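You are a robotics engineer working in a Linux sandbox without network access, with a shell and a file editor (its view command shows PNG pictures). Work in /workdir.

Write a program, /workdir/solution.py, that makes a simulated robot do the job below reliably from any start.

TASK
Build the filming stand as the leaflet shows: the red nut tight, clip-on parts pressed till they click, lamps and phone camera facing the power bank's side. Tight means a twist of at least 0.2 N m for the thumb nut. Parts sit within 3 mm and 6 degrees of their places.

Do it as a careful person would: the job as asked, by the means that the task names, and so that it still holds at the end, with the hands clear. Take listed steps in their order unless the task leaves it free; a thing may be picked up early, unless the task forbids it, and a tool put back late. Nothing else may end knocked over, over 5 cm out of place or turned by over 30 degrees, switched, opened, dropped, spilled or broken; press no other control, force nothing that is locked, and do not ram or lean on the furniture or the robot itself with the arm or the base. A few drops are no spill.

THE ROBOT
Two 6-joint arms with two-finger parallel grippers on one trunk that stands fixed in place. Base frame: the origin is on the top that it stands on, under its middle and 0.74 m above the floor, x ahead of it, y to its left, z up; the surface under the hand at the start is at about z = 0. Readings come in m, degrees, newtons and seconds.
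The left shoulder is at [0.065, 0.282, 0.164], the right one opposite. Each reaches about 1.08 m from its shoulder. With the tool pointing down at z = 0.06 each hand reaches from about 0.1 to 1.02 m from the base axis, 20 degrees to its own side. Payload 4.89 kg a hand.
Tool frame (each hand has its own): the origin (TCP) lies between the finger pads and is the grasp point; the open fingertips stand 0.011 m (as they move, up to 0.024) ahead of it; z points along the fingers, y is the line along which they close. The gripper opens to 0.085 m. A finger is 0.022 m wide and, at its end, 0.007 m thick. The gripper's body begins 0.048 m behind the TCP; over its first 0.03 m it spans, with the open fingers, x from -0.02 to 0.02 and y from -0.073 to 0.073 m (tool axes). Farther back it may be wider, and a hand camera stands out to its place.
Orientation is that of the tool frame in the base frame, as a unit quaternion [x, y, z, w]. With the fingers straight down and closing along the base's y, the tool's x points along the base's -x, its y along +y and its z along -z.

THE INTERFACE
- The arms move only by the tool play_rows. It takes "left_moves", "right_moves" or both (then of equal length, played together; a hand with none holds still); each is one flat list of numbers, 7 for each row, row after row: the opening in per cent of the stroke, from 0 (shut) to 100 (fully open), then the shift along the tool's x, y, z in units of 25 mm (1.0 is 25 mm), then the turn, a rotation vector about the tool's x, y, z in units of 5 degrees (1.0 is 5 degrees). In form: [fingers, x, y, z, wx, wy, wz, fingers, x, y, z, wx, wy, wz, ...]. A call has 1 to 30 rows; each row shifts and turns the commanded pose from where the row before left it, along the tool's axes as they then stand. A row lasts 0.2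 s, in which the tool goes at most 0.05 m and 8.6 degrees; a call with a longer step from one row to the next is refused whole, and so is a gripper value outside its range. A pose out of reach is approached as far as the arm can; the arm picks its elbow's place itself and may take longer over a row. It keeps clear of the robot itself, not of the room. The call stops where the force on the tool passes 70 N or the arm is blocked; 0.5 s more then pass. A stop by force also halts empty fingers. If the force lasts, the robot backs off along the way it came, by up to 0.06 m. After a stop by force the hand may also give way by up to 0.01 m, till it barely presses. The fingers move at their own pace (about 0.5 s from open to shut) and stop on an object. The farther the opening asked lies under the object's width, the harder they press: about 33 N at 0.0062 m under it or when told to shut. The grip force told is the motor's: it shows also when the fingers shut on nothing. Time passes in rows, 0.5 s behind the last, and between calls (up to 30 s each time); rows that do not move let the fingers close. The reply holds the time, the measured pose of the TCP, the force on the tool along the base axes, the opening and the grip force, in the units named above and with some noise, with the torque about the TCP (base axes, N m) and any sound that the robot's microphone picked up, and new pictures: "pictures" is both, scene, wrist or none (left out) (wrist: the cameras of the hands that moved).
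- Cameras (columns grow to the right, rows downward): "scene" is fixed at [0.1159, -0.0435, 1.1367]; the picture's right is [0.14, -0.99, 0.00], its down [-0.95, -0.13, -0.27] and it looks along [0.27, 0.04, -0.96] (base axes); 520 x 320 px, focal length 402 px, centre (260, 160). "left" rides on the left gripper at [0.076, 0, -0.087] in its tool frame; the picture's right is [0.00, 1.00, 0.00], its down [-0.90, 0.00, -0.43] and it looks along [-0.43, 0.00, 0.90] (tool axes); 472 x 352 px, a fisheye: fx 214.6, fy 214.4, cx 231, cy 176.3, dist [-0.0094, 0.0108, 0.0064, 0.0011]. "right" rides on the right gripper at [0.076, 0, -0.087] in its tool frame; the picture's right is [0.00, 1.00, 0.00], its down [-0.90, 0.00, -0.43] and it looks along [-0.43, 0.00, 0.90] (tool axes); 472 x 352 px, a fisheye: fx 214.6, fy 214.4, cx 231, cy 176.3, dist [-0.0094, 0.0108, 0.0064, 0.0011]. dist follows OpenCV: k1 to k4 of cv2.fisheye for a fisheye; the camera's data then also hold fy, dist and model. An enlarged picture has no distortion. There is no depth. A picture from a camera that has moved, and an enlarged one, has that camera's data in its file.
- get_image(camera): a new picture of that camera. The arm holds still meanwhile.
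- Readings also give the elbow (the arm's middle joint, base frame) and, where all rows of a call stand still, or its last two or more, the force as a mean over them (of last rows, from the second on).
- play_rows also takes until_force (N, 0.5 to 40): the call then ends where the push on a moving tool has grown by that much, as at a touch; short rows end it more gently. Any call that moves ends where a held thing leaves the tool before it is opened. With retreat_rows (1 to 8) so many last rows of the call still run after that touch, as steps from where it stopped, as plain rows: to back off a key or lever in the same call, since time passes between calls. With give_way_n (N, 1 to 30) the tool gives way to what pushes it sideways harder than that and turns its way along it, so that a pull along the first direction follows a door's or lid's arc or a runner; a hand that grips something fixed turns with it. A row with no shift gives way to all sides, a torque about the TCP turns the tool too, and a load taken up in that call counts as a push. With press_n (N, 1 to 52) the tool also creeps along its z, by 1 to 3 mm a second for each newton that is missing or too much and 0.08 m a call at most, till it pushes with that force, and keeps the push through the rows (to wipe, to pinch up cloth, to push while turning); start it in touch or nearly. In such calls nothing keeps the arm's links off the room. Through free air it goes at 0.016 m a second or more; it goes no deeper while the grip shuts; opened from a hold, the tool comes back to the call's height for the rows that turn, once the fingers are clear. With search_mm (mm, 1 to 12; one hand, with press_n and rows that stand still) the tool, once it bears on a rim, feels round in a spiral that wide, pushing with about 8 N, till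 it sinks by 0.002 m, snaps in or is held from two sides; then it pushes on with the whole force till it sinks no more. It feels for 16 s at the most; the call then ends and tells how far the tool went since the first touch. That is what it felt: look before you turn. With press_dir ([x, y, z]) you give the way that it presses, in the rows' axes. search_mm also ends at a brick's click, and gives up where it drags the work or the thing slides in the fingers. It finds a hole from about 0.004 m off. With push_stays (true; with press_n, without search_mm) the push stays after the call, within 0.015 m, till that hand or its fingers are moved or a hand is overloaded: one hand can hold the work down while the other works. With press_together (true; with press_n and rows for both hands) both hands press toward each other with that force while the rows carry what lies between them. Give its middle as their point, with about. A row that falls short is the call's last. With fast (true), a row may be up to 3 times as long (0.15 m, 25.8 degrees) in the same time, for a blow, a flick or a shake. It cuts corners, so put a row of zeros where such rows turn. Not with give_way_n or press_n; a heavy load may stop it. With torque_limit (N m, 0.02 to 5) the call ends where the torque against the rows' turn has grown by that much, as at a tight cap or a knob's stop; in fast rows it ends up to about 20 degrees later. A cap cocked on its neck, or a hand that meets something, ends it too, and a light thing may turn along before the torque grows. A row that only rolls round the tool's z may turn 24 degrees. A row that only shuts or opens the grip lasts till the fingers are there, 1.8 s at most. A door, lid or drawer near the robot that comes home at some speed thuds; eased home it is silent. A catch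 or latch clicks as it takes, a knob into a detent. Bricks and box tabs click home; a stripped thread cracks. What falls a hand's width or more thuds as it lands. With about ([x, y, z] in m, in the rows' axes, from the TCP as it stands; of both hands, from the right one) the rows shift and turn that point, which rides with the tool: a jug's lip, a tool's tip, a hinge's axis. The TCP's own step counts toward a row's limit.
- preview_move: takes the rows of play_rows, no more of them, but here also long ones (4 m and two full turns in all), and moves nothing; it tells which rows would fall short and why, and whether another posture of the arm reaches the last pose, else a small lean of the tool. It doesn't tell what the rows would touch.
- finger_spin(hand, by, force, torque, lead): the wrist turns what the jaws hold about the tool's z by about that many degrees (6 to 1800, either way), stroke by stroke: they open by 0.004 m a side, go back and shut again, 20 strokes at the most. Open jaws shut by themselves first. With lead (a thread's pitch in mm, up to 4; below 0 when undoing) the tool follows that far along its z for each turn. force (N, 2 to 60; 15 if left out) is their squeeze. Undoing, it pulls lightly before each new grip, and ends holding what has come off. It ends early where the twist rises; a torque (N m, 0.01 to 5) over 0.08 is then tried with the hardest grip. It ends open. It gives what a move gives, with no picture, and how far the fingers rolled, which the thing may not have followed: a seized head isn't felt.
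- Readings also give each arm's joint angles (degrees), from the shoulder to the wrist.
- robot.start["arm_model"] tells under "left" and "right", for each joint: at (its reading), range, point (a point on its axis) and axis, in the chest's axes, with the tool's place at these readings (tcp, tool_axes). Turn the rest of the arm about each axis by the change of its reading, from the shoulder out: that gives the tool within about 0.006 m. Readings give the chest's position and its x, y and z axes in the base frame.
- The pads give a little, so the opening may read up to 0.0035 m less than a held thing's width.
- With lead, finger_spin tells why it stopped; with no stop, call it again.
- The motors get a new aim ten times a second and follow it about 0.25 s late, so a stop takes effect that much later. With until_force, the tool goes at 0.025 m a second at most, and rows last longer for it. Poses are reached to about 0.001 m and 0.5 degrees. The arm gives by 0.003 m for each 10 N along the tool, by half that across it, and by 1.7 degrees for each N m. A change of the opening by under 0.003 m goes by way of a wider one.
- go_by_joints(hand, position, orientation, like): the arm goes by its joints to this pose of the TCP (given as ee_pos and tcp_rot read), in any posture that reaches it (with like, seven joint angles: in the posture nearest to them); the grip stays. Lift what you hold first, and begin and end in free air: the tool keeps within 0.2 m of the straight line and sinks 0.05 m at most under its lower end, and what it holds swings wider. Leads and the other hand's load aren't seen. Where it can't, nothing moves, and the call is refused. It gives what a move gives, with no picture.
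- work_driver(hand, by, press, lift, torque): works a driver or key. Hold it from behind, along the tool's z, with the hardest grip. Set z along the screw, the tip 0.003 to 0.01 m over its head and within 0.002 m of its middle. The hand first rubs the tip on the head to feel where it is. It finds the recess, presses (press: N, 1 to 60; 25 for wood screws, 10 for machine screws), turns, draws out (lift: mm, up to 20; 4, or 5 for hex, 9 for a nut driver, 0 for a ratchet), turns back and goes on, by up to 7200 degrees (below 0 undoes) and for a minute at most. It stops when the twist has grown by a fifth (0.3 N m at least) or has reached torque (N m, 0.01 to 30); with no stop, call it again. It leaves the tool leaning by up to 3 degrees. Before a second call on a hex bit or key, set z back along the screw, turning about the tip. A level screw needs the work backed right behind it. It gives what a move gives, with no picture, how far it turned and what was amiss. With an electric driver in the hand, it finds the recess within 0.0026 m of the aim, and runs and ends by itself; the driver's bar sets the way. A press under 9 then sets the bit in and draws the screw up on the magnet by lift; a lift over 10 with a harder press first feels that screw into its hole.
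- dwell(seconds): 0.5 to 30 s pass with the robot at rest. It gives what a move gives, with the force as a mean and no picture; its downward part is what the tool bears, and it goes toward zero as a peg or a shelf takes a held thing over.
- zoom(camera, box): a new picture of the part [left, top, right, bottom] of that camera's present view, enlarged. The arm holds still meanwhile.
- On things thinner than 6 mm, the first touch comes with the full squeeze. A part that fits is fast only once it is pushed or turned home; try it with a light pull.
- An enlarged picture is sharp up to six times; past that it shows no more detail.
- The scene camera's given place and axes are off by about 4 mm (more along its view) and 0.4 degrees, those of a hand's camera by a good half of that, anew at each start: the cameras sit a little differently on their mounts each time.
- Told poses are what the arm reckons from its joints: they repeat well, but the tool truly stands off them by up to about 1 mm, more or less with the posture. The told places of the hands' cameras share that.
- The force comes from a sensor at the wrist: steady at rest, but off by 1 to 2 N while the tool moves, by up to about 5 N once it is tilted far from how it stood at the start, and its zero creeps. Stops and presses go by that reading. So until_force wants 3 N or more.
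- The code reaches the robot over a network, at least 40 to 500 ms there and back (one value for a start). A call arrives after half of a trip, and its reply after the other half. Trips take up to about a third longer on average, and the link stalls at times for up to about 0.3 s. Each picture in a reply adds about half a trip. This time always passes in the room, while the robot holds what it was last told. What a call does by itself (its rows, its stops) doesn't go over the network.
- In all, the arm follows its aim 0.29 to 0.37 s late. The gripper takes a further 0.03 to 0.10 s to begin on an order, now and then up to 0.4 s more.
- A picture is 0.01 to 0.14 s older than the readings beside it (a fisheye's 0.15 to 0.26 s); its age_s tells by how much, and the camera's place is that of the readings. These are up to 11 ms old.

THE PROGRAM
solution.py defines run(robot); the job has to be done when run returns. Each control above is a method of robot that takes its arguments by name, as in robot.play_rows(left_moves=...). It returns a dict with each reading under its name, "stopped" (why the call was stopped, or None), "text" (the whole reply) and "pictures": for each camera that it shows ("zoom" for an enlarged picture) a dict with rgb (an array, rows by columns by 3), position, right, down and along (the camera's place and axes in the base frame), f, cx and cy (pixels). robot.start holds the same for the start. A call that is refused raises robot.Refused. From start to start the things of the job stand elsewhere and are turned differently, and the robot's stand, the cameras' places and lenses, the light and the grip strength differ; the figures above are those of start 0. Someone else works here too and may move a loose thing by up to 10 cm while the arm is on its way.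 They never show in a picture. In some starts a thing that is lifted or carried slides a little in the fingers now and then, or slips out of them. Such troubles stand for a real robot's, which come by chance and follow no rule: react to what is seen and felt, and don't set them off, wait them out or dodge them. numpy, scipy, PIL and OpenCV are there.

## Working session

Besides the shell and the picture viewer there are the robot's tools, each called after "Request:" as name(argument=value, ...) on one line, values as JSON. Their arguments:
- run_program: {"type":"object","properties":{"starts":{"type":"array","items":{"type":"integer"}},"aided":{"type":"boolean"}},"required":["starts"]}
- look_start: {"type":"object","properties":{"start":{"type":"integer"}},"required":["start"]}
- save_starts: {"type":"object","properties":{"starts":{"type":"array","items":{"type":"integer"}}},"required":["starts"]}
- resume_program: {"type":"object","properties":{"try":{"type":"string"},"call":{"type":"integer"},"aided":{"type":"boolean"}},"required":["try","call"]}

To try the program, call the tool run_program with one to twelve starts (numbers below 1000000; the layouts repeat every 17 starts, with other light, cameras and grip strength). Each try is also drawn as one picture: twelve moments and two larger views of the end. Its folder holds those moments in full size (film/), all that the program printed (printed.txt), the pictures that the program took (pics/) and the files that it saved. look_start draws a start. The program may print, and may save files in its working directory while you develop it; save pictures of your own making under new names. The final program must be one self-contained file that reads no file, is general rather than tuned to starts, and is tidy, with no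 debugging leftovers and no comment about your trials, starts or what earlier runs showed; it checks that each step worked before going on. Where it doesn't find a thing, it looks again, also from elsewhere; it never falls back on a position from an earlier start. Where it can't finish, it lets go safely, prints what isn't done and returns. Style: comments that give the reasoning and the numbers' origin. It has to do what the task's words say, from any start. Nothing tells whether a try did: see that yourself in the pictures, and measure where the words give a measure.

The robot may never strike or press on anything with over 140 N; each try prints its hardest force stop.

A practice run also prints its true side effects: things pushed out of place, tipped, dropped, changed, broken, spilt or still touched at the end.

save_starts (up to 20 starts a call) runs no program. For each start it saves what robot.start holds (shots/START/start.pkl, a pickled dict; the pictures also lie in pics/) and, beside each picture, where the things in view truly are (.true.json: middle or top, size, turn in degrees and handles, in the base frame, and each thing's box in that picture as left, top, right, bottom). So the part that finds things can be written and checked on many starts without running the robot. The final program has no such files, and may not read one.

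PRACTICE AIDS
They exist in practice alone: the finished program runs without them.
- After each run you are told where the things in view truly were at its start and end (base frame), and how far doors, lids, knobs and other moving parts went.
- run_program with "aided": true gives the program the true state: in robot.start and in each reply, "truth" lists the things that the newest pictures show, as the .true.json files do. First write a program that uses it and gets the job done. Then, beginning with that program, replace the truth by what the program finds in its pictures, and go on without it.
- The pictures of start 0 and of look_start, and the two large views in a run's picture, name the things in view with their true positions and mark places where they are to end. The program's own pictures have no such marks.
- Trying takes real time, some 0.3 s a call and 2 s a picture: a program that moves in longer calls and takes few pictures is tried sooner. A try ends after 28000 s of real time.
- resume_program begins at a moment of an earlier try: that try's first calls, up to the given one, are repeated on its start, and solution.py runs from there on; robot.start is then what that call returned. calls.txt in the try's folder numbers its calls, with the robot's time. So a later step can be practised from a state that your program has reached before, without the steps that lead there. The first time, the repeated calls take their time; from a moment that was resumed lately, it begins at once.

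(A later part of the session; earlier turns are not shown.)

```bash
cd /workdir; cat dev/p6_arm.py
```

```text
# ----------------------------------------------------------------------------
# Moving one arm
# ----------------------------------------------------------------------------

class Arm:
    """One arm: its readings, what it holds, and its moves."""

    def __init__(self, robot, hand, sounds):
        self.robot, self.hand, self.sounds = robot, hand, sounds
        self.linkage = Linkage(robot.start, hand)
        self.order = STROKE    # the commanded opening
        self.load = None       # the Thing in the fingers
        self.hold = None       # its pose in the tool frame
        self.width = 0.0       # the opening at which it was gripped
        self.tries = 0         # how many more tries at mounting it this grip is given
        self.trail = []        # the poses of its last route
        self.read(robot.start)
        self.aim = self.T      # the commanded pose, as far as it is known

    def read(self, reply):
        self.reply = reply
        self.T = pose(reply[self.hand + "_ee_pos"],
                      Rotation.from_quat(reply[self.hand + "_tcp_rot"]).as_rotvec())
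        self.opening = reply[self.hand + "_opening"]
        self.force = np.array(reply.get(self.hand + "_mean force", reply[self.hand + "_wrist_force"]))
        self.q = np.delete(reply[self.hand + "_joint angles"], 2) * DEG
        self.twist = np.array(reply[self.hand + "_torque"]) @ -self.T[:3, 2]  # against a turn about the fingers
        self.sounds += str(reply.get("heard", "")).replace(",", " ").split()
        if self.load:
            self.load.T = self.T @ self.hold

    def rows(self, poses):
        """Rows that lead from the commanded pose through these poses."""
        rows, at = [], self.aim
        for T in poses:
            step = inv(at) @ T
            rows.append([100 * self.order / STROKE, *step[:3, 3] / 0.025, *turn_of(step) / (5 * DEG)])
            at = T
        return rows

    def play(self, rows, **options):
        moves = {self.hand + "_moves": [float(v) for row in rows for v in row]}
        self.read(self.robot.play_rows(**moves, **options))
        self.check_load()
        return self.reply

    def check_load(self):
        """Once a part slips, the fingers go on shutting: all the way, or till they catch a thinner piece of it."""
        if self.load and ("left the" in (self.reply["stopped"] or "") or self.opening < max(self.width - 0.004, 0.4 * self.width)):
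            thing, self.load = self.load, None
            self.play(self.rows([self.aim] * 5))
            self.aim = self.T
            if self.opening > 1.5 * MM:
                self.load, self.width, self.tries = thing, self.opening, 0
                raise Trouble(f"the {thing.name} slid, and hangs by {self.width / MM:.0f} mm between the fingers")
            thing.missing = True
            raise Trouble(f"the {thing.name} slipped out of the fingers")

    def follow(self, poses, step=0.04, settle=2, **options):
        """Go through the poses along straight lines. Still rows at the end let the
        arm, which lags by 0.3 s, come to rest. Returns why it stopped, if it did."""
        path, at = [], self.aim
        for T in poses:
            distance, angle = apart(at, T)
            count = max(1, int(np.ceil(max(distance / step, angle / (8 * DEG)))))
            path += [between(at, T, k / count) for k in range(1, count + 1)]
            at = T
        far = apart(self.aim, at)[0] > 0.02 or len(path) > 5
        path += [at] * settle
        while path:
            # The arm lags, so a call that ends in mid-path would leave a wrong reading.
            stopped = self.play(self.rows(path[:30]), **options)["stopped"]
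            self.aim, path = path[:30][-1], path[30:]
            if stopped:
                self.aim = self.T
                return stopped
        if far:
            self.come_to_rest()
            self.aim = self.T
        return None

    def come_to_rest(self):
        """Wait till the arm, which creeps up to its aim for a second or so, stands still."""
        for _ in range(4):
            before = self.T
            self.play(self.rows([self.aim]))
            if apart(before, self.T)[0] < 0.3 * MM:
                return

    def go(self, poses, step=0.04, settle=2, **options):
        """A move through free air, which has to arrive."""
        stopped = self.follow(poses, step, settle, **options)
        distance, angle = apart(self.T, poses[-1])
        if stopped or distance > 0.008 or angle > 4 * DEG:
            self.aim = self.T
            raise Trouble(f"the {self.hand} arm fell short by {distance / MM:.0f} mm ({stopped})")

    def home_in(self, goal, point, tolerance):
        """Bring a point of the tool frame over its place at the goal. The joints
        stick on steps under 1 mm, so each correction goes by way of a small hop."""
        self.go([goal], step=0.01, settle=1)
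        for _ in range(6):
            error = apply(goal, point) - apply(self.T, point)
            if np.hypot(*error[:2]) < tolerance:
                return
            target = moved(self.aim, 0.6 * error)
            self.follow([moved(target, (0.0015, 0.0015, 0.003)), target], settle=2)

    def push(self, depth, force):
        """Sink by up to this depth, till the force grows by so much; the push then
        eases off. At 5 mm a second, the arm's lag adds no more than 5 N to it."""
        return self.follow([raised(self.aim, -depth)], step=MM, until_force=force)

    def roll(self, angle, step, lead=0.0, **options):
        """Turn about the fingers in steps of this size, advancing by the lead for each turn."""
        angles = np.linspace(0, angle, int(np.ceil(abs(angle) / step)) + 1)[1:]
        poses = [self.aim @ flat(0, 0, lead * a / (2 * np.pi), a) for a in angles]
        stopped = self.play(self.rows(poses + poses[-1:] * 2), **options)["stopped"]
        self.aim = self.T if stopped else poses[-1]
        return stopped

    def set_fingers(self, opening):
        self.order = float(np.clip(opening, 0, STROKE))
        self.play(self.rows([self.aim]))

    def snag(self, poses):
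        """What the robot itself says of a path (30 rows at most): None if it can
        follow it, or else how many rows before the end it falls short, and why."""
        picks = np.unique(np.linspace(0, len(poses) - 1, 30).round().astype(int))
        moves = [float(v) for row in self.rows([poses[k] for k in picks]) for v in row]
        text = self.robot.preview_move(**{self.hand + "_moves": moves})["text"]
        row = re.search(r"row (\d+):", text)
        return (len(picks) - int(row[1] if row else 0), text) if "fall short" in text else None


# ----------------------------------------------------------------------------
# Keeping clear: of the things, the table, the post and the other arm
# ----------------------------------------------------------------------------

LINK_GAP = 0.008    # kept round the links, whose outline is known to about 5 mm
TRAVEL_GAP = 0.018  # kept round the gripper and its load in transit, where corners are cut
ARM_GAP = 0.015     # kept between the arms
CARRY = 0.016       # a row's step with a load: at 0.08 m a second, nothing is flung if it slips
# How many balls stand for each link: base, shoulder, upper arm, elbow, forearm, three of the wrist
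BALLS = (4, 4, 12, 4, 13, 6, 5, 5)
LINK_OF_BALL = np.repeat(np.arange(len(BALLS)), BALLS)
SHARE_OF_BALL = np.concatenate([np.linspace(0, 1, n) for n in BALLS])[:, None]


def ball_gap(a, b):
    """The least gap between two sets of balls (rows of x, y, z, radius)."""
    return (cdist(a[:, :3], b[:, :3]) - a[:, 3:] - b[:, 3]).min()


class Posture:
    """An arm with its tool at a pose: balls along the links, and points on the
    gripper and on its load. q is None where the pose is out of reach."""

    def __init__(self, arm, T, opening, load=None, hold=None, q=None):
        self.T = T
        self.q = arm.linkage.joints(T) if q is None else q
        if self.q is None:
            return
        _, ends, radii = arm.linkage.forward(self.q)
        ends = ends[LINK_OF_BALL]
        self.links = np.column_stack([ends[:, 0] + SHARE_OF_BALL * (ends[:, 1] - ends[:, 0]), radii[LINK_OF_BALL]])
        self.hand = apply(T, gripper(round(opening / MM))[1])
        self.cargo = apply(T @ hold, load.skin) if load else np.zeros((0, 3))
        points = np.vstack([self.hand[::7], self.cargo[::7]])
        self.tool = np.column_stack([points, np.full(len(points), 0.006)])
        self.balls = np.vstack([self.links, self.tool])
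        # The gap between the arm's two ends
        self.own_gap = ball_gap(np.vstack([self.links[LINK_OF_BALL > 4], self.tool]), self.links[LINK_OF_BALL < 3])


def shape_gap(shape, T, points, radii=0.0, within=0.05):
    """The least gap between a shape and points or balls; no more than 'within' is told."""
    local = apply(inv(T), points)
    radii = np.broadcast_to(radii, len(points))
    near = (np.abs(local - shape.centre) - (shape.high - shape.centre)).max(1) - radii < within
    return min(within, (shape.distance(local[near]) - radii[near]).min()) if near.any() else within


class Room:
    """Both arms and all things, and ways for an arm to go between them."""

    def __init__(self, robot):
        self.robot = robot
        self.sounds = []  # all that was heard, in its order
        self.arms = {hand: Arm(robot, hand, self.sounds) for hand in HANDS}
        self.things = {name: Thing(name) for name in NAMES}
        # The shoulders hang low enough to sweep the column over, so they swing no
        # farther out than they stood until it has been looked for.
        self.least_swing = {arm: arm.q[0] - 2 * DEG for arm in self.arms.values()}

    def other(self, arm):
        return self.arms["left" if arm.hand == "right" else "right"]

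    def around(self, *skip):
        """(shape, pose) of each thing whose place is known, but for these."""
        return [(t.shape, t.T) for t in self.things.values() if not t.missing and t not in skip]

    def standing(self, *skip):
        return self.around(*skip, *(arm.load for arm in self.arms.values()))

    def family(self, thing):
        """A thing and all that is mounted on it."""
        family = [thing]
        for name in STEPS:
            if self.things[name].host in family:
                family.append(self.things[name])
        return family

    @staticmethod
    def base(thing):
        """The bar or the foot, whichever a mounted part moves with; a loose thing is its own base."""
        while thing.host and thing.name != "bar":
            thing = thing.host
        return thing

    def whole(self, thing):
        """A thing and all that is mounted on it, as one."""
        whole = Thing(*(member.name for member in self.family(thing)))
        whole.T = thing.T
        return whole

    def shift(self, thing, T):
        """Note a thing's new pose; what is mounted on it goes with it."""
        for member in self.family(thing)[1:]:
            member.T = T @ inv(thing.T) @ member.T
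        thing.T, thing.missing = T, False

    def posture(self, arm, T=None):
        """The arm as it stands, or with its tool at T."""
        opening = arm.width if arm.load else max(arm.opening, arm.order)
        if T is None:
            return Posture(arm, arm.T, opening, arm.load, arm.hold, arm.q)
        return Posture(arm, T, opening, arm.load, arm.hold)

    def gap(self, arm, posture, things):
        """The gap round the gripper and its load; negative where they or
        a link would touch anything but the other arm's moving links."""
        if posture.q is None or posture.q[0] < self.least_swing.get(arm, -np.pi):
            return -1.0
        links = posture.links
        moving, reach = links[LINK_OF_BALL > 0], posture.balls
        base = self.other(arm).linkage.base
        other_base = np.array([[base[0], base[1], z, 0.066] for z in (0, 0.06, 0.12, 0.18)])
        # The wall stands behind the leaflet, and other furniture beyond the table's ends.
        if (min(posture.own_gap, ball_gap(reach, other_base), (moving[:, 2] - moving[:, 3]).min()) < LINK_GAP
                or ball_gap(posture.tool, links[LINK_OF_BALL == 4]) < 0
                or (reach[:, 0] + reach[:, 3]).max() > 0.76 or (abs(reach[:, 1]) + reach[:, 3]).max() > 0.78):
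            return -1.0
        points = np.vstack([posture.hand, posture.cargo])
        least = min(0.05, points[:, 2].min() + 0.7 * MM)  # the pads may graze the table
        # The shoulder touches things about 2 cm before its housing seems to.
        radii = moving[:, 3] + 0.022 * (LINK_OF_BALL[LINK_OF_BALL > 0] == 1)
        for shape, T in things + POST:
            to = apply(T, shape.centre)
            if (np.linalg.norm(moving[:, :3] - to, axis=1) - radii).min() < shape.reach + LINK_GAP:
                need = LINK_GAP if shape.high[2] + T[2, 3] > 0.085 else 0.0
                left = shape_gap(shape, T, moving[:, :3], radii, LINK_GAP)
                # An arm that stands closer than that already may still move away.
                if left < need and left < shape_gap(shape, T, self.posture(arm).links[LINK_OF_BALL > 0, :3], radii) - MM:
                    return -1.0
            if np.linalg.norm(to - posture.T[:3, 3]) < shape.reach + 0.25:
                least = min(least, shape_gap(shape, T, points, within=least))
                if least <= 0:
                    return -1.0
        return least

    def sweep(self, arm, start, end):
        """Poses from start to end with the joints turning evenly, which keeps them
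        within their ranges and bows the path round the arm's base."""
        a, b = arm.linkage.joints(start), arm.linkage.joints(end)
        if a is None or b is None:
            return None
        count = int(max(apart(start, end)[0] / 0.03, np.abs(b - a).max() / (7 * DEG))) + 1
        poses = []
        for s in np.linspace(0, 1, count + 1):
            T = arm.linkage.forward(a + s * (b - a))[0]
            T[2, 3] = (1 - s) * start[2, 3] + s * end[2, 3]
            poses.append(T)
        return poses

    def allows(self, arm, T):
        """Whether the robot's own guard, which keeps the hand 1 to 4 cm off the arm's
        base and the post, lets the tool come down to a pose, with 4 mm to spare."""
        posture = self.posture(arm, T)
        if posture.q is None:
            return False
        post = min(shape_gap(shape, at, posture.balls[:, :3], posture.balls[:, 3]) for shape, at in POST)
        bases = [np.array([[*other.linkage.base, 0.066]]) for other in self.arms.values()]
        if min(posture.own_gap, post, ball_gap(posture.tool, np.vstack(bases))) > 0.045:
            return True
        near = T @ pose((0, 0, -0.1))
        across = self.sweep(arm, arm.T, raised(near, max(0, 0.35 - near[2, 3]))) or []
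        towards = arm.linkage.base if posture.own_gap < post else np.zeros(3)
        path = across[::3] + across[-1:] + [near, T, moved(T, 0.004 * unit((towards - T[:3, 3]) * (1, 1, 0)))]
        return "robot's body" not in str(arm.snag(path))

    def routes(self, arm, goal):
        """Clear paths to the goal, each with the poses at which it was checked. First come those that go up,
        across and down, the lowest first; then those that begin by the way the arm came; then roundabout ones."""
        start, things, dice = arm.T, self.standing(), np.random.default_rng(1)
        ends = [self.posture(arm), self.posture(arm, goal)]
        if self.gap(arm, ends[1], things) < 0.5 * MM:
            return
        # Someone may have moved a loose part, so an empty hand passes over the height
        # of all of them. A load is kept low, where it can't come to harm.
        floor = 0.022 + max([0.07] + [self.things[name].shape.high[2] for name in STEPS if not self.things[name].host])
        lows = [p.T[2, 3] + (0.03 if arm.load else floor) - np.vstack([p.hand, p.cargo])[:, 2].min() for p in ends]
        if apart(start, goal)[0] < 0.04:
            lows = [min(start[2, 3], goal[2, 3])] * 2

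        def climb(T, height, slant=0):
            """Straight up or, by the slant's share, back along the fingers."""
            way = (0, 0, 1 - slant) - slant * T[:3, 2]
            rise = max(height - T[2, 3], 0)
            return [moved(T, way * dz / max(way[2], 0.4)) for dz in np.linspace(0, rise, int(rise / 0.025) + 2)[1:]]

        def clear(poses, need):
            return all(self.gap(arm, self.posture(arm, T), things) >= need for T in poses)

        def candidates():
            for height in np.arange(max(lows), 0.56, 0.03):
                yield climb(start, height), [], climb(goal, height)
            if arm.trail and apart(arm.trail[-1], start)[0] < 0.1:
                for rise, count in itertools.product((0, 0.03, 0.06), range(8, len(arm.trail) + 7, 7)):
                    back = [raised(T, rise) for T in arm.trail[::-1][:count]]
                    yield back, [], climb(goal, back[-1][2, 3])
            for k in range(120):
                roll = np.interp(dice.random(), (0, 1), (ends[0].q[5], ends[1].q[5]))
                via = self.pose_by_base(arm, *dice.uniform((0, 0.25, 0.2), (70 * DEG, 0.55, 0.5)), roll)
                # From under the bar, the way out is sideways.
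                aside = [moved(start, shift) for shift in np.linspace(0, (*dice.normal(0, 0.04, 2), 0), 5)[:1 + k % 2 * 4]]
                up, down = (climb(T, low + dice.exponential(0.08), dice.integers(3) / 2) for T, low in zip((aside[-1], goal), lows))
                yield aside[1:] + up, [via] * (k % 3 > 0), down

        for up, vias, down in candidates():
            down = down[::-1] + [goal]
            if not (clear(up[-1:] + down[:1], TRAVEL_GAP) and clear(up + down, 0.5 * MM)):
                continue
            stops = up[-1:] + vias + down[:1]
            legs = [self.sweep(arm, a, b) for a, b in zip(stops, stops[1:])]
            if None in legs:
                continue
            across = sum(legs, [])
            if clear(across[::2], TRAVEL_GAP):
                # A repeated pose is a still row, which keeps the corner from being cut.
                yield up + up[-1:] + across[1:] + down[:1] + [goal], up + across + down

    @staticmethod
    def pose_by_base(arm, swing, out, height, roll):
        """The tool pointing down, with the arm swung inwards and its wrist rolled so far."""
        link = arm.linkage
        local = apply(flat(0, 0, 0, swing), (out, link.offset, 0)) * link.mirror
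        return tool_down((*(link.base + local)[:2], height), (swing - roll) * link.mirror[1])

    def parks(self, arm, balls):
        """Poses at which the arm is out of the way of these balls, the roomiest first."""
        roll, things, found = np.clip(arm.q[5], -160 * DEG, 160 * DEG), self.standing(), []
        for height, out, swing in itertools.product((0.45, 0.65), (0.4, 0.26), (-20, 0, -45, 20, 45, 70)):
            posture = self.posture(arm, self.pose_by_base(arm, swing * DEG, out, height, roll))
            if self.gap(arm, posture, things) > TRAVEL_GAP:
                found.append((min(ball_gap(posture.balls, balls), 0.07), posture.T))
        return [T for gap, T in sorted(found, key=lambda pair: -pair[0]) if gap > ARM_GAP + 0.01]

    def has_room(self, arm, postures):
        """Whether the other arm could stand clear of these postures."""
        other, balls = self.other(arm), np.vstack([p.balls for p in postures])
        return ball_gap(self.posture(other).balls, balls) > ARM_GAP + 0.01 or bool(self.parks(other, balls))

    def make_way(self, arm, poses, need=ARM_GAP):
        """Park the other arm, unless it holds something, if it is in the way of the tool at these poses."""
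        other, postures = self.other(arm), [self.posture(arm, T) for T in poses]
        balls = np.vstack([p.balls for p in postures if p.q is not None])
        if ball_gap(self.posture(other).balls, balls) > need:
            return True
        return not other.load and self.park(other, balls, 8)

    def passes(self, arm, poses):
        """Whether the tool at these poses keeps clear of the other arm as that stands."""
        balls = self.posture(self.other(arm)).balls
        return all(p.q is None or ball_gap(p.balls, balls) > ARM_GAP for p in (self.posture(arm, T) for T in poses))

    def travel(self, arm, goal, then=()):
        """Take the tool to the goal. 'then' holds the poses that come after it,
        for which the other arm has to make way as well."""
        then = list(then)
        for retreat in (False, True) if all(self.allows(arm, T) for T in [goal] + then[-1:]) else ():
            # Where the arms block each other, this one first draws back to its own side.
            if retreat and not self.park(arm):
                break
            for k, (path, checked) in zip(range(30), self.routes(arm, goal)):
                poses = checked[::2] + [goal] + then
                if not (self.make_way(arm, poses) if k in (0, 6) else self.passes(arm, poses)):
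                    continue
                snag = arm.snag(path + then)
                if not snag:
                    self.descend(arm, path)
                    arm.trail = checked
                    return
                if snag[0] <= len(then) and "robot's body" in snag[1]:  # No other route to that goal would help.
                    raise NoWay(f"the robot's body is too near {np.round(goal[:3, 3], 2)} for the {arm.hand} arm")
        raise NoWay(f"the {arm.hand} arm finds no clear way to {np.round(goal[:3, 3], 2)}")

    @staticmethod
    def descend(arm, path):
        """Follow a route. A load comes down the last 8 cm gently, in case the stand has been moved."""
        if not arm.load:
            return arm.go(path, step=0.045)
        drop = max(apart(*path[-2:])[0], 0.08)
        arm.go(path[:-1] + [between(path[-1], path[-2], 0.08 / drop)], step=CARRY, settle=1)
        arm.go(path[-1:], step=0.005, until_force=10)

    def park(self, arm, avoid=np.zeros((0, 4)), most=100):
        """Take the arm up and away from the other one and from these balls; False if there is no way."""
        for park in self.parks(arm, np.vstack([self.posture(self.other(arm)).balls, avoid]))[:4]:
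            for path, checked in itertools.islice(self.routes(arm, park), most):
                if self.passes(arm, checked) and not arm.snag(path):
                    arm.go(path, step=CARRY if arm.load else 0.045)
                    return True
        return False
```

```bash
cd /workdir; tail -c 2200 dev/spy.py; echo ------; echo; cat dev/brief.sh; grep -n "STEPS = " -A16 dev/p5_parts.py; grep -h "slipped\|slid," runs/02[6-9]_*/log.txt runs/030_*/log.txt | cut -c1-120 | sort | uniq -c | sort -rn | head -20
```

```text
ace(' ',''))))
_insert=Builder.insert
def insert(self,arm,floor):
    home=raised(arm.T,floor-arm.T[2,3]); left=-1
    try: left=_insert(self,arm,floor); return left
    finally: log(f'  inserted: left {left/MM:.1f} off {diff(home,arm.T,np.eye(4))}')
traced(Builder,'unload',before=lambda b,*a: log('  unload',b.robot.n))
Builder.insert=insert
BUILDER=[]
import builtins
def print(*a):
    log('!!',*a); builtins.print(*a)
    if BUILDER and 'truth' in BUILDER[0].robot.r.start:
        b=BUILDER[0]; b.robot.get_image(camera='scene'); save_state(b,f'trouble{b.robot.n}')
        for t in b.things.values():
            if t.missing: log('   truth',t.name,brief(b.robot.last_truth,t.kind),'noted',None if t.T is None else r1(t.centre,3))
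def save_state(b,name):
    room=b.room
    pickle.dump(dict(scene_state(room),mounts=b.scout.eyes.mounts,call=b.robot.n,sounds=room.sounds,twist=b.twist,
        start={k:v for k,v in b.robot.start.items() if k!='pictures'}|{'pictures':{c:dict(p,rgb=np.zeros_like(p['rgb'])) for c,p in b.robot.start['pictures'].items()}},
        arms={h:(a.order,a.load and a.load.name,a.hold,a.width,a.tries,a.trail) for h,a in room.arms.items()}),open(f'state_{name}.pkl','wb'))
def begin(robot):
    """a Builder, restored from STATE if this is a resumed try"""
    robot=Spy(robot)
    if 'STATE' not in globals():
        BUILDER.append(Builder(robot)); return BUILDER[0]
    import base64,zlib
    st=pickle.loads(zlib.decompress(base64.b64decode(STATE))); robot.start=st['start']; robot.n=st['call']; rec(kind='start',start=st['start'])
    b=Builder(robot); room=b.room; room.least_swing={}; BUILDER.append(b)
    now=robot.dwell(seconds=0.5)
    for k,t in room.things.items(): t.T=st['T'][k]; t.host=room.things.get(st['host'][k]); t.missing=st['missing'][k]
    for h,a in room.arms.items():
        a.order,load,a.hold,a.width,a.tries,a.trail=(*st['arms'][h],2,[])[:6]; a.load=room.things.get(load); a.read(now); a.aim=a.T
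    room.sounds[:]=st['sounds'] if isinstance(st['sounds'],list) else sum(st['sounds'].values(),[]); b.twist=st.get('twist',0.25*bool(st['host']['nut']))
    b.scout.eyes.mounts.update(st['mounts']); b.scout.survey=lambda: None
    return b
------

#!/bin/bash
for d in "$@"; do echo "--- $d"; grep -v ' preview \|look[0-9]\|  spot.*True.*truth\|^   truth\|bar rest.*WRONG' /workdir/runs/$d/log.txt | sed -e 's/#[0-9]* t[0-9]* [lr] .*\(\[.snap.*\|\[.pop.*\|\[.th.*\|\[.cr.*\)/\1/' | grep -v '^   #' | sed -e 's/ off .*//; s/ firm.*//; s/ [0-9]*s clicks.*//; s/ call / /; s/picked .* \(left\|right\) tilt/\1/; s/inserted: left/in/; s/Trying again: the //; s/  */ /g' | tr -d "[]'" | tr '\n' ';' | cut -c1-1500 ; done
59:STEPS = {name: Step(host, np.array(place) * MM, depth * MM, clips) for name, host, place, depth, clips in (
60-    ("power bank", "foot", (0, -36, 16), 7, False),
61-    ("column", "foot", (0, 30, 16), 24, True),
62-    ("bar", "column", (0, -14, 110), 18, False),
63-    ("nut", "bar", (0, 14, 8), 10, False),
64-    ("cradle", "bar", (0, -17, 8), 10, True),
65-    ("microphone", "bar", (60, 15, 8), 12, True),
66-    ("left lamp", "bar", (-122, 2, 8), 10, True),
67-    ("right lamp", "bar", (122, 2, 8), 10, True),
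68-    ("windshield", "microphone", (0, 0, 51), 24, True),
69-    ("blue filter", "left lamp", (0, -15.1, 16.5), 50, False),
70-    ("orange filter", "right lamp", (0, -15.1, 16.5), 50, False),
71-    ("phone", "cradle", (0, 0, 15), 16, False))}
72-NAMES = ["leaflet", "foot", "block", "bar rest", *STEPS]
73-
74-# The robot's middle post with its plate, and the pole that leans back from it
75-POST = [(Shape([disc(0, 0, 48, 0, 90, "dark"), box(-115, 75, -28, 28, 88, 112, "dark")]), np.eye(4)),
      4 !! Trying again: the power bank slipped out of the fingers.
      4 !! Trying again: the nut slipped out of the fingers.
      2 !! Trying again: the column slipped out of the fingers.
      2 !! Trying again: the blue filter slipped out of the fingers.
      1 !! Trying again: the right lamp slipped out of the fingers.
      1 !! Trying again: the microphone slipped out of the fingers.
      1 !! Trying again: the bar slipped out of the fingers.
```

```bash
cd /workdir; cat dev/p9_scout.py; cat dev/flow.py | head -c 5000
```

```text
# ----------------------------------------------------------------------------
# Looking for things and measuring them
# ----------------------------------------------------------------------------

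FOUND = 0.24  # the merit from which a find counts: true ones get 0.3 to 0.8, look-alikes under 0.2
SHARP = 0.4   # the same for the support of a fit in a close-up
# Large things first, since what they hide and what they explain helps with the small ones
SEARCH_ORDER = ("leaflet", "foot", "bar", "block", "bar rest", "left lamp", "right lamp", "cradle", "microphone",
                "power bank", "nut", "windshield", "phone", "blue filter", "orange filter", "column")
# Six patches that cover the table, each small enough for one undistorted picture
TILES = [np.array([(x + a * 0.18, y + b * 0.2, 0.03) for a in (-1, 0, 1) for b in (-1, 0, 1)])
         for x in (0.19, 0.53) for y in (-0.37, 0, 0.37)]


def square(centre, half):
    """The part of the table within so much of a point."""
    return (*np.maximum(centre[:2] - half, TABLE[:2]), *np.minimum(centre[:2] + half, TABLE[2:]))


def is_level(T):
    return abs(T[2, :3]).max() > np.cos(2 * DEG)


class Scout:
    """Keeps the room's things where the hand cameras show them."""

    def __init__(self, room):
        self.room, self.eyes = room, Eyes(room)
        self.decoys = collections.defaultdict(list)  # for each thing, where it was wrongly taken to be

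    @staticmethod
    def lookout(at):
        """A tool pose there whose camera faces the middle of the table."""
        return tool_down(at, 0, np.arctan2(0.38 - at[0], 0.55) - 10 * DEG)

    def overview(self, unsure):
        """Pictures of the table: by each hand of its own side, and by both of the whole.
        The unsure arms first look at their fingertips again, now against another background."""
        room, views = self.room, []
        homes = {arm: self.lookout(room.pose_by_base(arm, arm.q[0], 0.42, 0.44, 0)[:3, 3]) for arm in room.arms.values()}
        for arm, home in homes.items():
            arm.go([raised(arm.T, max(0, 0.40 - arm.T[2, 3])), home])
            room.least_swing[arm] = min(room.least_swing[arm], arm.q[0] - 2 * DEG)
            if arm in unsure:
                self.eyes.calibrate(arm)
        for arm in homes:
            views += [self.eyes.close_up(arm.hand, tile, 0) for tile in TILES if tile[4, 1] * arm.linkage.base[1] >= 0]
        for arm, spot in zip(homes, ((0.28, 0.04, 0.42), (0.49, -0.02, 0.44))):
            if self.visit(arm, self.lookout(spot)):
                views += [self.eyes.close_up(arm.hand, tile, 0) for tile in TILES]
                self.visit(arm, homes[arm])
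        return views

    def survey(self):
        room = self.room
        unsure = [arm for arm in room.arms.values() if not self.eyes.calibrate(arm)]
        views = self.overview(unsure)
        for name in SEARCH_ORDER:
            self.spot(room.things[name], views, self.whereabouts(room.things[name]))
        for name in ("column", "foot", "block", *STEPS):
            if room.things[name].missing:
                self.find(room.things[name])
            room.least_swing = {}
        # The bar lies on its rest, and may hide nearly all of it.
        bar, rest = room.things["bar"], room.things["bar rest"]
        if rest.missing or shape_gap(rest.shape, rest.T, bar.points) > 0.008:
            room.shift(rest, flat(*bar.centre[:2], 0, yaw_of(bar.T)))

    def whereabouts(self, thing):
        """The area in which a thing is looked for first: the flat parts stand in the block, the bar's rest by the bar."""
        beside = self.room.things["bar" if thing.kind == "bar rest" else "block"]
        if beside.missing or thing.kind not in ("bar rest", *THIN):
            return TABLE
        return square(beside.centre, beside.shape.reach)

    def visit(self, arm, T):
        """Go to a place to look from, if there is a clear way."""
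        if self.room.gap(arm, self.room.posture(arm, T), self.room.standing()) < TRAVEL_GAP:
            return False
        try:
            self.room.travel(arm, T)
        except NoWay:
            return False
        return True

    def spot(self, thing, views, area, fallen=False):
        """Search an area of these pictures for a thing that stands as it did at first or, if it may have fallen, anyhow."""
        if not views:
            return False
        whole, others = self.room.whole(thing), self.room.around(*self.room.family(thing))
        ways = [RESTS.get(thing.kind, [np.eye(4)])] + [None] * fallen
        _, merit, T = max((locate(whole, views, others, area, rests, self.decoys[thing]) for rests in ways), key=lambda find: find[0])
        if thing.shape.round.all() and abs(T[2, 2]) < 0.9:  # A round part that lies is gripped along its y, so that is set level.
            T = T @ flat(0, 0, 0, np.arctan2(T[2, 1], T[2, 0]))
        if merit >= FOUND:
            self.room.shift(thing, T)
        return merit >= FOUND

    def circle(self, centre, half):
        """Pictures of all within so much of a point, from up to three sides."""
        patch = centre + half * np.array([(a, b, 0) for a in (-1, 0, 1) for b in (-1, 0, 1)])
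        arms = sorted(self.room.arms.values(), key=lambda arm: (arm.load is not None, -centre[1] * arm.linkage.base[1]))
        views = []
        for side in (0, 120, -120):
            for arm, height, turn in itertools.product(arms, 0.1 + 0.8 * half + np.array([0, 0.07, 0.14]), (0, 40, -40)):
                if self.visit(arm, flat(*centre, (side + turn) * DEG) @ tool_down((-0.055, 0, height), 0, 15 * DEG)):
                    views.append(self.eyes.close_up(arm.hand, patch, 0))
                    break
        return views

    def find(self, thing):
        """Look for a missing thing: about its last place first, then all over the table. What
        is found is looked at again from closer by, which tells how it lies and that it is no look-alike."""
        centres, fallen = [tile[4] for tile in TILES], thing.name in STEPS
        if thing.T is not None:
            last = np.array((*thing.centre[:2], 0.03))
            centres = [last] + sorted(centres, key=lambda centre: np.linalg.norm(centre - last))
        for centre in centres:
            views = self.circle(centre, 0.17)
            if self.spot(thing, views, square(centre, 0.24), fallen):
                views += self.circle(thing.centre, min(thing.shape.reach + 0.03, 0.15))
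                if self.spot(thing, views, square(thing.centre, 0.02), fallen):
                    return self.review(thing, views)
                self.give_up(thing)
        raise Hopeless(f"the {thing.name} is nowhere to be seen")

    def give_up(self, thing):
        """Note that a thing isn't as it was taken to be."""
        thing.missing = True
        self.decoys[thing].append(thing.centre)

    def review(self, cause, views):
        """A falling part may have knocked others near it aside; note where these pictures show them."""
        for thing in self.room.things.values():
            loose = thing.name in STEPS and not (thing.host or thing.missing or thing is cause)
            if loose and np.linalg.norm(thing.centre - cause.centre) < 0.15 + thing.shape.reach:
                fit = settle(thing, thing.T, views, self.room.around(thing), not is_level(thing.T))
                if fit.seen > 0.5 and fit.score * likeness(thing.shape, fit.T, views, self.room.around(thing)) < FOUND:
                    self.spot(thing, views, square(thing.centre, 0.12), fallen=True)

    def look(self, arm, thing, focus, *shifts):
        """Close-ups of a thing about a point of it, with room for these shifts: of a large one a wide and a narrow one."""
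        distance = np.linalg.norm(thing.points - focus, axis=1)
        parts = [thing.points[distance < reach] for reach in ((0.13, 0.035) if thing.shape.reach > 0.09 else (0.13,))]
        return [self.eyes.close_up(arm.hand, np.vstack([points + shift for shift in (0, *shifts)])) for points in parts]

    def fit(self, thing, views, start=None, **spans):
        """Fit a thing to pictures, within these spans of the start or else of
        its noted pose, along and about the level axes that lie along the thing."""
        start, searched = thing.T if start is None else start, 3
        if thing.shape.round.all() and abs(start[2, 2]) > 0.9:
            searched -= "rz" in list(spans)[:searched]
            spans.pop("rz", None)
        noted = self.room.things[thing.name]
        others = self.room.around(*([thing] if thing is noted else self.room.family(noted)))
        axes = pose(apply(start, thing.shape.centre), (0, 0, yaw_of(start)))
        return Fit(thing.shape, start, views, freedoms(axes, **spans), others, searched)

    def refit_base(self, thing, views):
        """Set right the pose of a thing or, if it is mounted, that of the bar or the foot with all
        that is on it, whose many edges rule out mix-ups. False if these pictures don't show it there."""
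        base = self.room.base(thing)
        whole = self.room.whole(base)
        spans = dict(x=0.006, y=0.006, rz=min(0.006 / whole.shape.reach, 12 * DEG), z=0.0005)
        if base.kind == "bar":  # it may lie askew on its rest, and has some play on the column
            spans.update(rz=4 * DEG, z=0.002, rx=3 * DEG, ry=1 * DEG)
        elif not is_level(base.T):
            spans.update(z=0.0015, rx=3 * DEG, ry=3 * DEG)
        fit = self.fit(whole, views, **spans)
        if fit.support >= SHARP:
            self.room.shift(base, fit.T)
        return fit.support >= SHARP

    def confirm(self, arm, thing, focus=None):
        """Set a standing thing's pose right by a close look; False if it isn't there."""
        base = self.room.base(thing)
        views = self.look(arm, self.room.whole(base), thing.centre if focus is None else focus)
        if not self.refit_base(thing, views):
            return False
        if base is not thing:
            fit = self.fit(thing, views[-1:], x=0.0015, y=0.0015, rz=2 * DEG, z=0.0003)
            if fit.support >= SHARP:
                self.room.shift(thing, fit.T)
        return True

    def height_over_seat(self, thing, arm):
        """How far over its noted place a mounted part is seen, or None if it isn't seen there. A glance
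        by the arm, if one is given, can only tell that all is well; else it is looked at from round about."""
        def measure(views, heights):
            self.refit_base(thing, views)
            fits = [self.fit(thing, views, start=raised(thing.T, height), z=0.002, x=0.0015, y=0.0015, rx=2 * DEG, ry=2 * DEG, rz=2 * DEG)
                    for height in heights]
            fit = max(fits, key=lambda fit: fit.score + fit.support)
            off = apply(fit.T, thing.shape.centre) - thing.centre
            sure = fit.seen > 0.3 and fit.score > 0.5 and np.hypot(*off[:2]) < 0.003 and apart(fit.T, thing.T)[1] < 5 * DEG
            return off[2] if sure else None

        height = measure(self.look(arm, thing, thing.centre), [0]) if arm else None
        if height is None or height > 1.5 * MM:
            views = self.circle(thing.centre, thing.shape.reach + 0.02)
            height = measure(views, np.arange(0, STEPS[thing.name].depth, 0.004)) if views else None
        return height

    def look_in_hand(self, arm):
        """Note how the held part sits; False if it can't be made out.

        One picture tells distance badly (1 to 2 mm). So the part is taken to have slid only along the line in which
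        its weight pulls, by up to the pads' length, unless a hold that is off sideways or turned fits far better."""
        thing, others, pivot = arm.load, self.room.around(arm.load), arm.T[:3, 3]
        if thing.kind in THIN and arm.width < 0.01:  # It is seen edge on, which tells nothing; touch has to.
            return True
        axes = arm.T @ pose(turn=(0, np.arctan2(-arm.T[2, 0], 0.05 - arm.T[2, 2]), 0))
        down = axes[:3, 2]

        def best(starts, searched, **spans):
            fits = [Fit(thing.shape, T, views, freedoms(moved(axes, apply(T, thing.shape.centre) - pivot), **spans), others, searched)
                    for T in starts]
            return max((((fit.score + fit.support) / 2 * min(1, fit.seen / 0.25), fit.T) for fit in fits), key=lambda pair: pair[0])

        # The narrower picture is the sharper one, and nearly always does. A true hold gets 0.6 to 0.95, a false one under 0.6.
        for shifts in ((0, 0.015), (-0.03, 0.03)):
            views = self.look(arm, thing, thing.centre, *np.outer(shifts, down))
            slides = [moved(thing.T, slide * down) for slide in np.arange(shifts[0] - 0.01, 0.036, 0.005)]
            merit, T = best(slides, 1, z=0.003, x=0.5 * MM, y=0.4 * MM, ry=0.3 * DEG)
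            if merit >= 0.6:
                break
        if merit < 0.72:
            turns = [pose(pivot, turn * DEG * axes[:3, 1]) @ pose(-pivot) @ thing.T for turn in (0, 20, -20, 45, -45)]
            free = best([T] + turns * (merit < 0.55), 4, x=0.008, z=0.008, ry=12 * DEG, y=0.6 * MM, rx=0.5 * DEG, rz=0.5 * DEG)
            merit, T = free if free[0] > max(merit + 0.18, 0.6) else (merit, T)
        if merit >= 0.5:
            arm.hold, thing.T = inv(arm.T) @ T, T
        return merit >= 0.5

"""Whole job offline: kinematics only, vision and contact stubbed. flow.py layouts... (>=100: random layouts)"""
import sys,time,pickle,traceback; sys.path.insert(0,'/workdir/dev')
import lib as L, fake, numpy as np
from lib import *
import os; PRESS=os.environ.get("PRESS")
LAY=pickle.load(open('/workdir/dev/layouts.pkl','rb'))
def layout(s):
    if s<100: return dict(LAY[s])
    rng=np.random.default_rng(s); base=dict(LAY[s%17]); out={n:base[n] for n in ('leaflet','bar','bar rest','block','phone','blue filter','orange filter')}
    th={n:Thing(n) for n in NAMES}
    for n in ['foot']+[n for n in base if n not in out and n!='foot']:
        for k in range(5000):
            T=flat(rng.uniform(.15,.35),rng.uniform(-.1,.1),0,rng.uniform(-3.14,3.14)) if n=='foot' else flat(rng.uniform(.1,.56),rng.uniform(-.48,.48),0,rng.uniform(-3.14,3.14))
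            pts=np.vstack([apply(W,th[m].skin) for m,W in out.items()]+[apply(W,sh.skin(.01)) for sh,W in POST[:1]])*(1,1,0)+(0,0,.002)
            p=apply(T,th[n].skin)
            if shape_gap(th[n].shape,T,pts,within=.05)>(0.02 if k<2000 else 0.005) and np.hypot(p[:,0]-.06,abs(p[:,1])-.42).min()>(0.24 if n=='column' else 0.095): break
        out[n]=T
    return out
def play(s,tweak=None,job=None):
    robot=fake.Fake(s%17,L); truth=layout(s); notes=[]
    if tweak: tweak(truth)
    class S(Scout):
        def spot(self,th,views,area,fallen=False): self.room.shift(th,truth[th.name]); return True
        def height_over_seat(self,*a,**k): return 0.0
        def review(self,*a): pass
        def find(self,th): th.missing=False
        def look(self,*a): return []
        def confirm(self,*a): return True
        def look_in_hand(self,arm): return True
    class B(Builder):
        def grasp(self,arm,th,grip):
            notes.append(f'{th.name[:6]}:{arm.hand[0]}{grip.width/MM:.0f}'+(f'/{np.arccos(-grip.G[2,2])/DEG:.0f}' if grip.G[2,2]>-.999 else '')+'?'*(not grip.firm))
            robot.width[arm.hand]=grip.width; Builder.grasp(self,arm,th,grip)
        def let_go(self,arm,*a): L.Builder.let_go(arm,*a); robot.width[arm.hand]=0
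        def insert(self,arm,floor): arm.follow([raised(arm.aim,floor-arm.T[2,3])]); return 0.0
        def screw_down(self,arm,home): return 1
        def secure(self,s):
            if PRESS: self.press(s[0],0) if s[0].host else 0; self.press(s[1],0) if STEPS[s[1].name].clips else 0
            return True
        def sink(self,*a): notes.append("p")
        def put_down(self,arm,*a):
            notes.append('DOWN'); push=arm.push; arm.push=lambda d,f: push(0.008,f); r=Builder.put_down(self,arm,*a); del arm.push; return r
    L.print=lambda *a: notes.append('!!'+' '.join(map(str,a)))
    b=B(robot); b.scout=S(b.room); b.scout.eyes.calibrate=lambda *a: True; t0=time.time()
    try: job(b,truth,notes) if job else (b.build(),[b.stand_clear(a) for a in b.room.arms.values()])
    except Trouble as e: notes.append(f'*** {e}')
    except Exception: notes.append(traceback.format_exc())
    print(s,f'{time.time()-t0:.0f}s calls {robot.calls}',' '.join(notes),flush=True)
    return b
if __name__=='__main__':
    for s in map(int,sys.argv[1:]): play(s)
```

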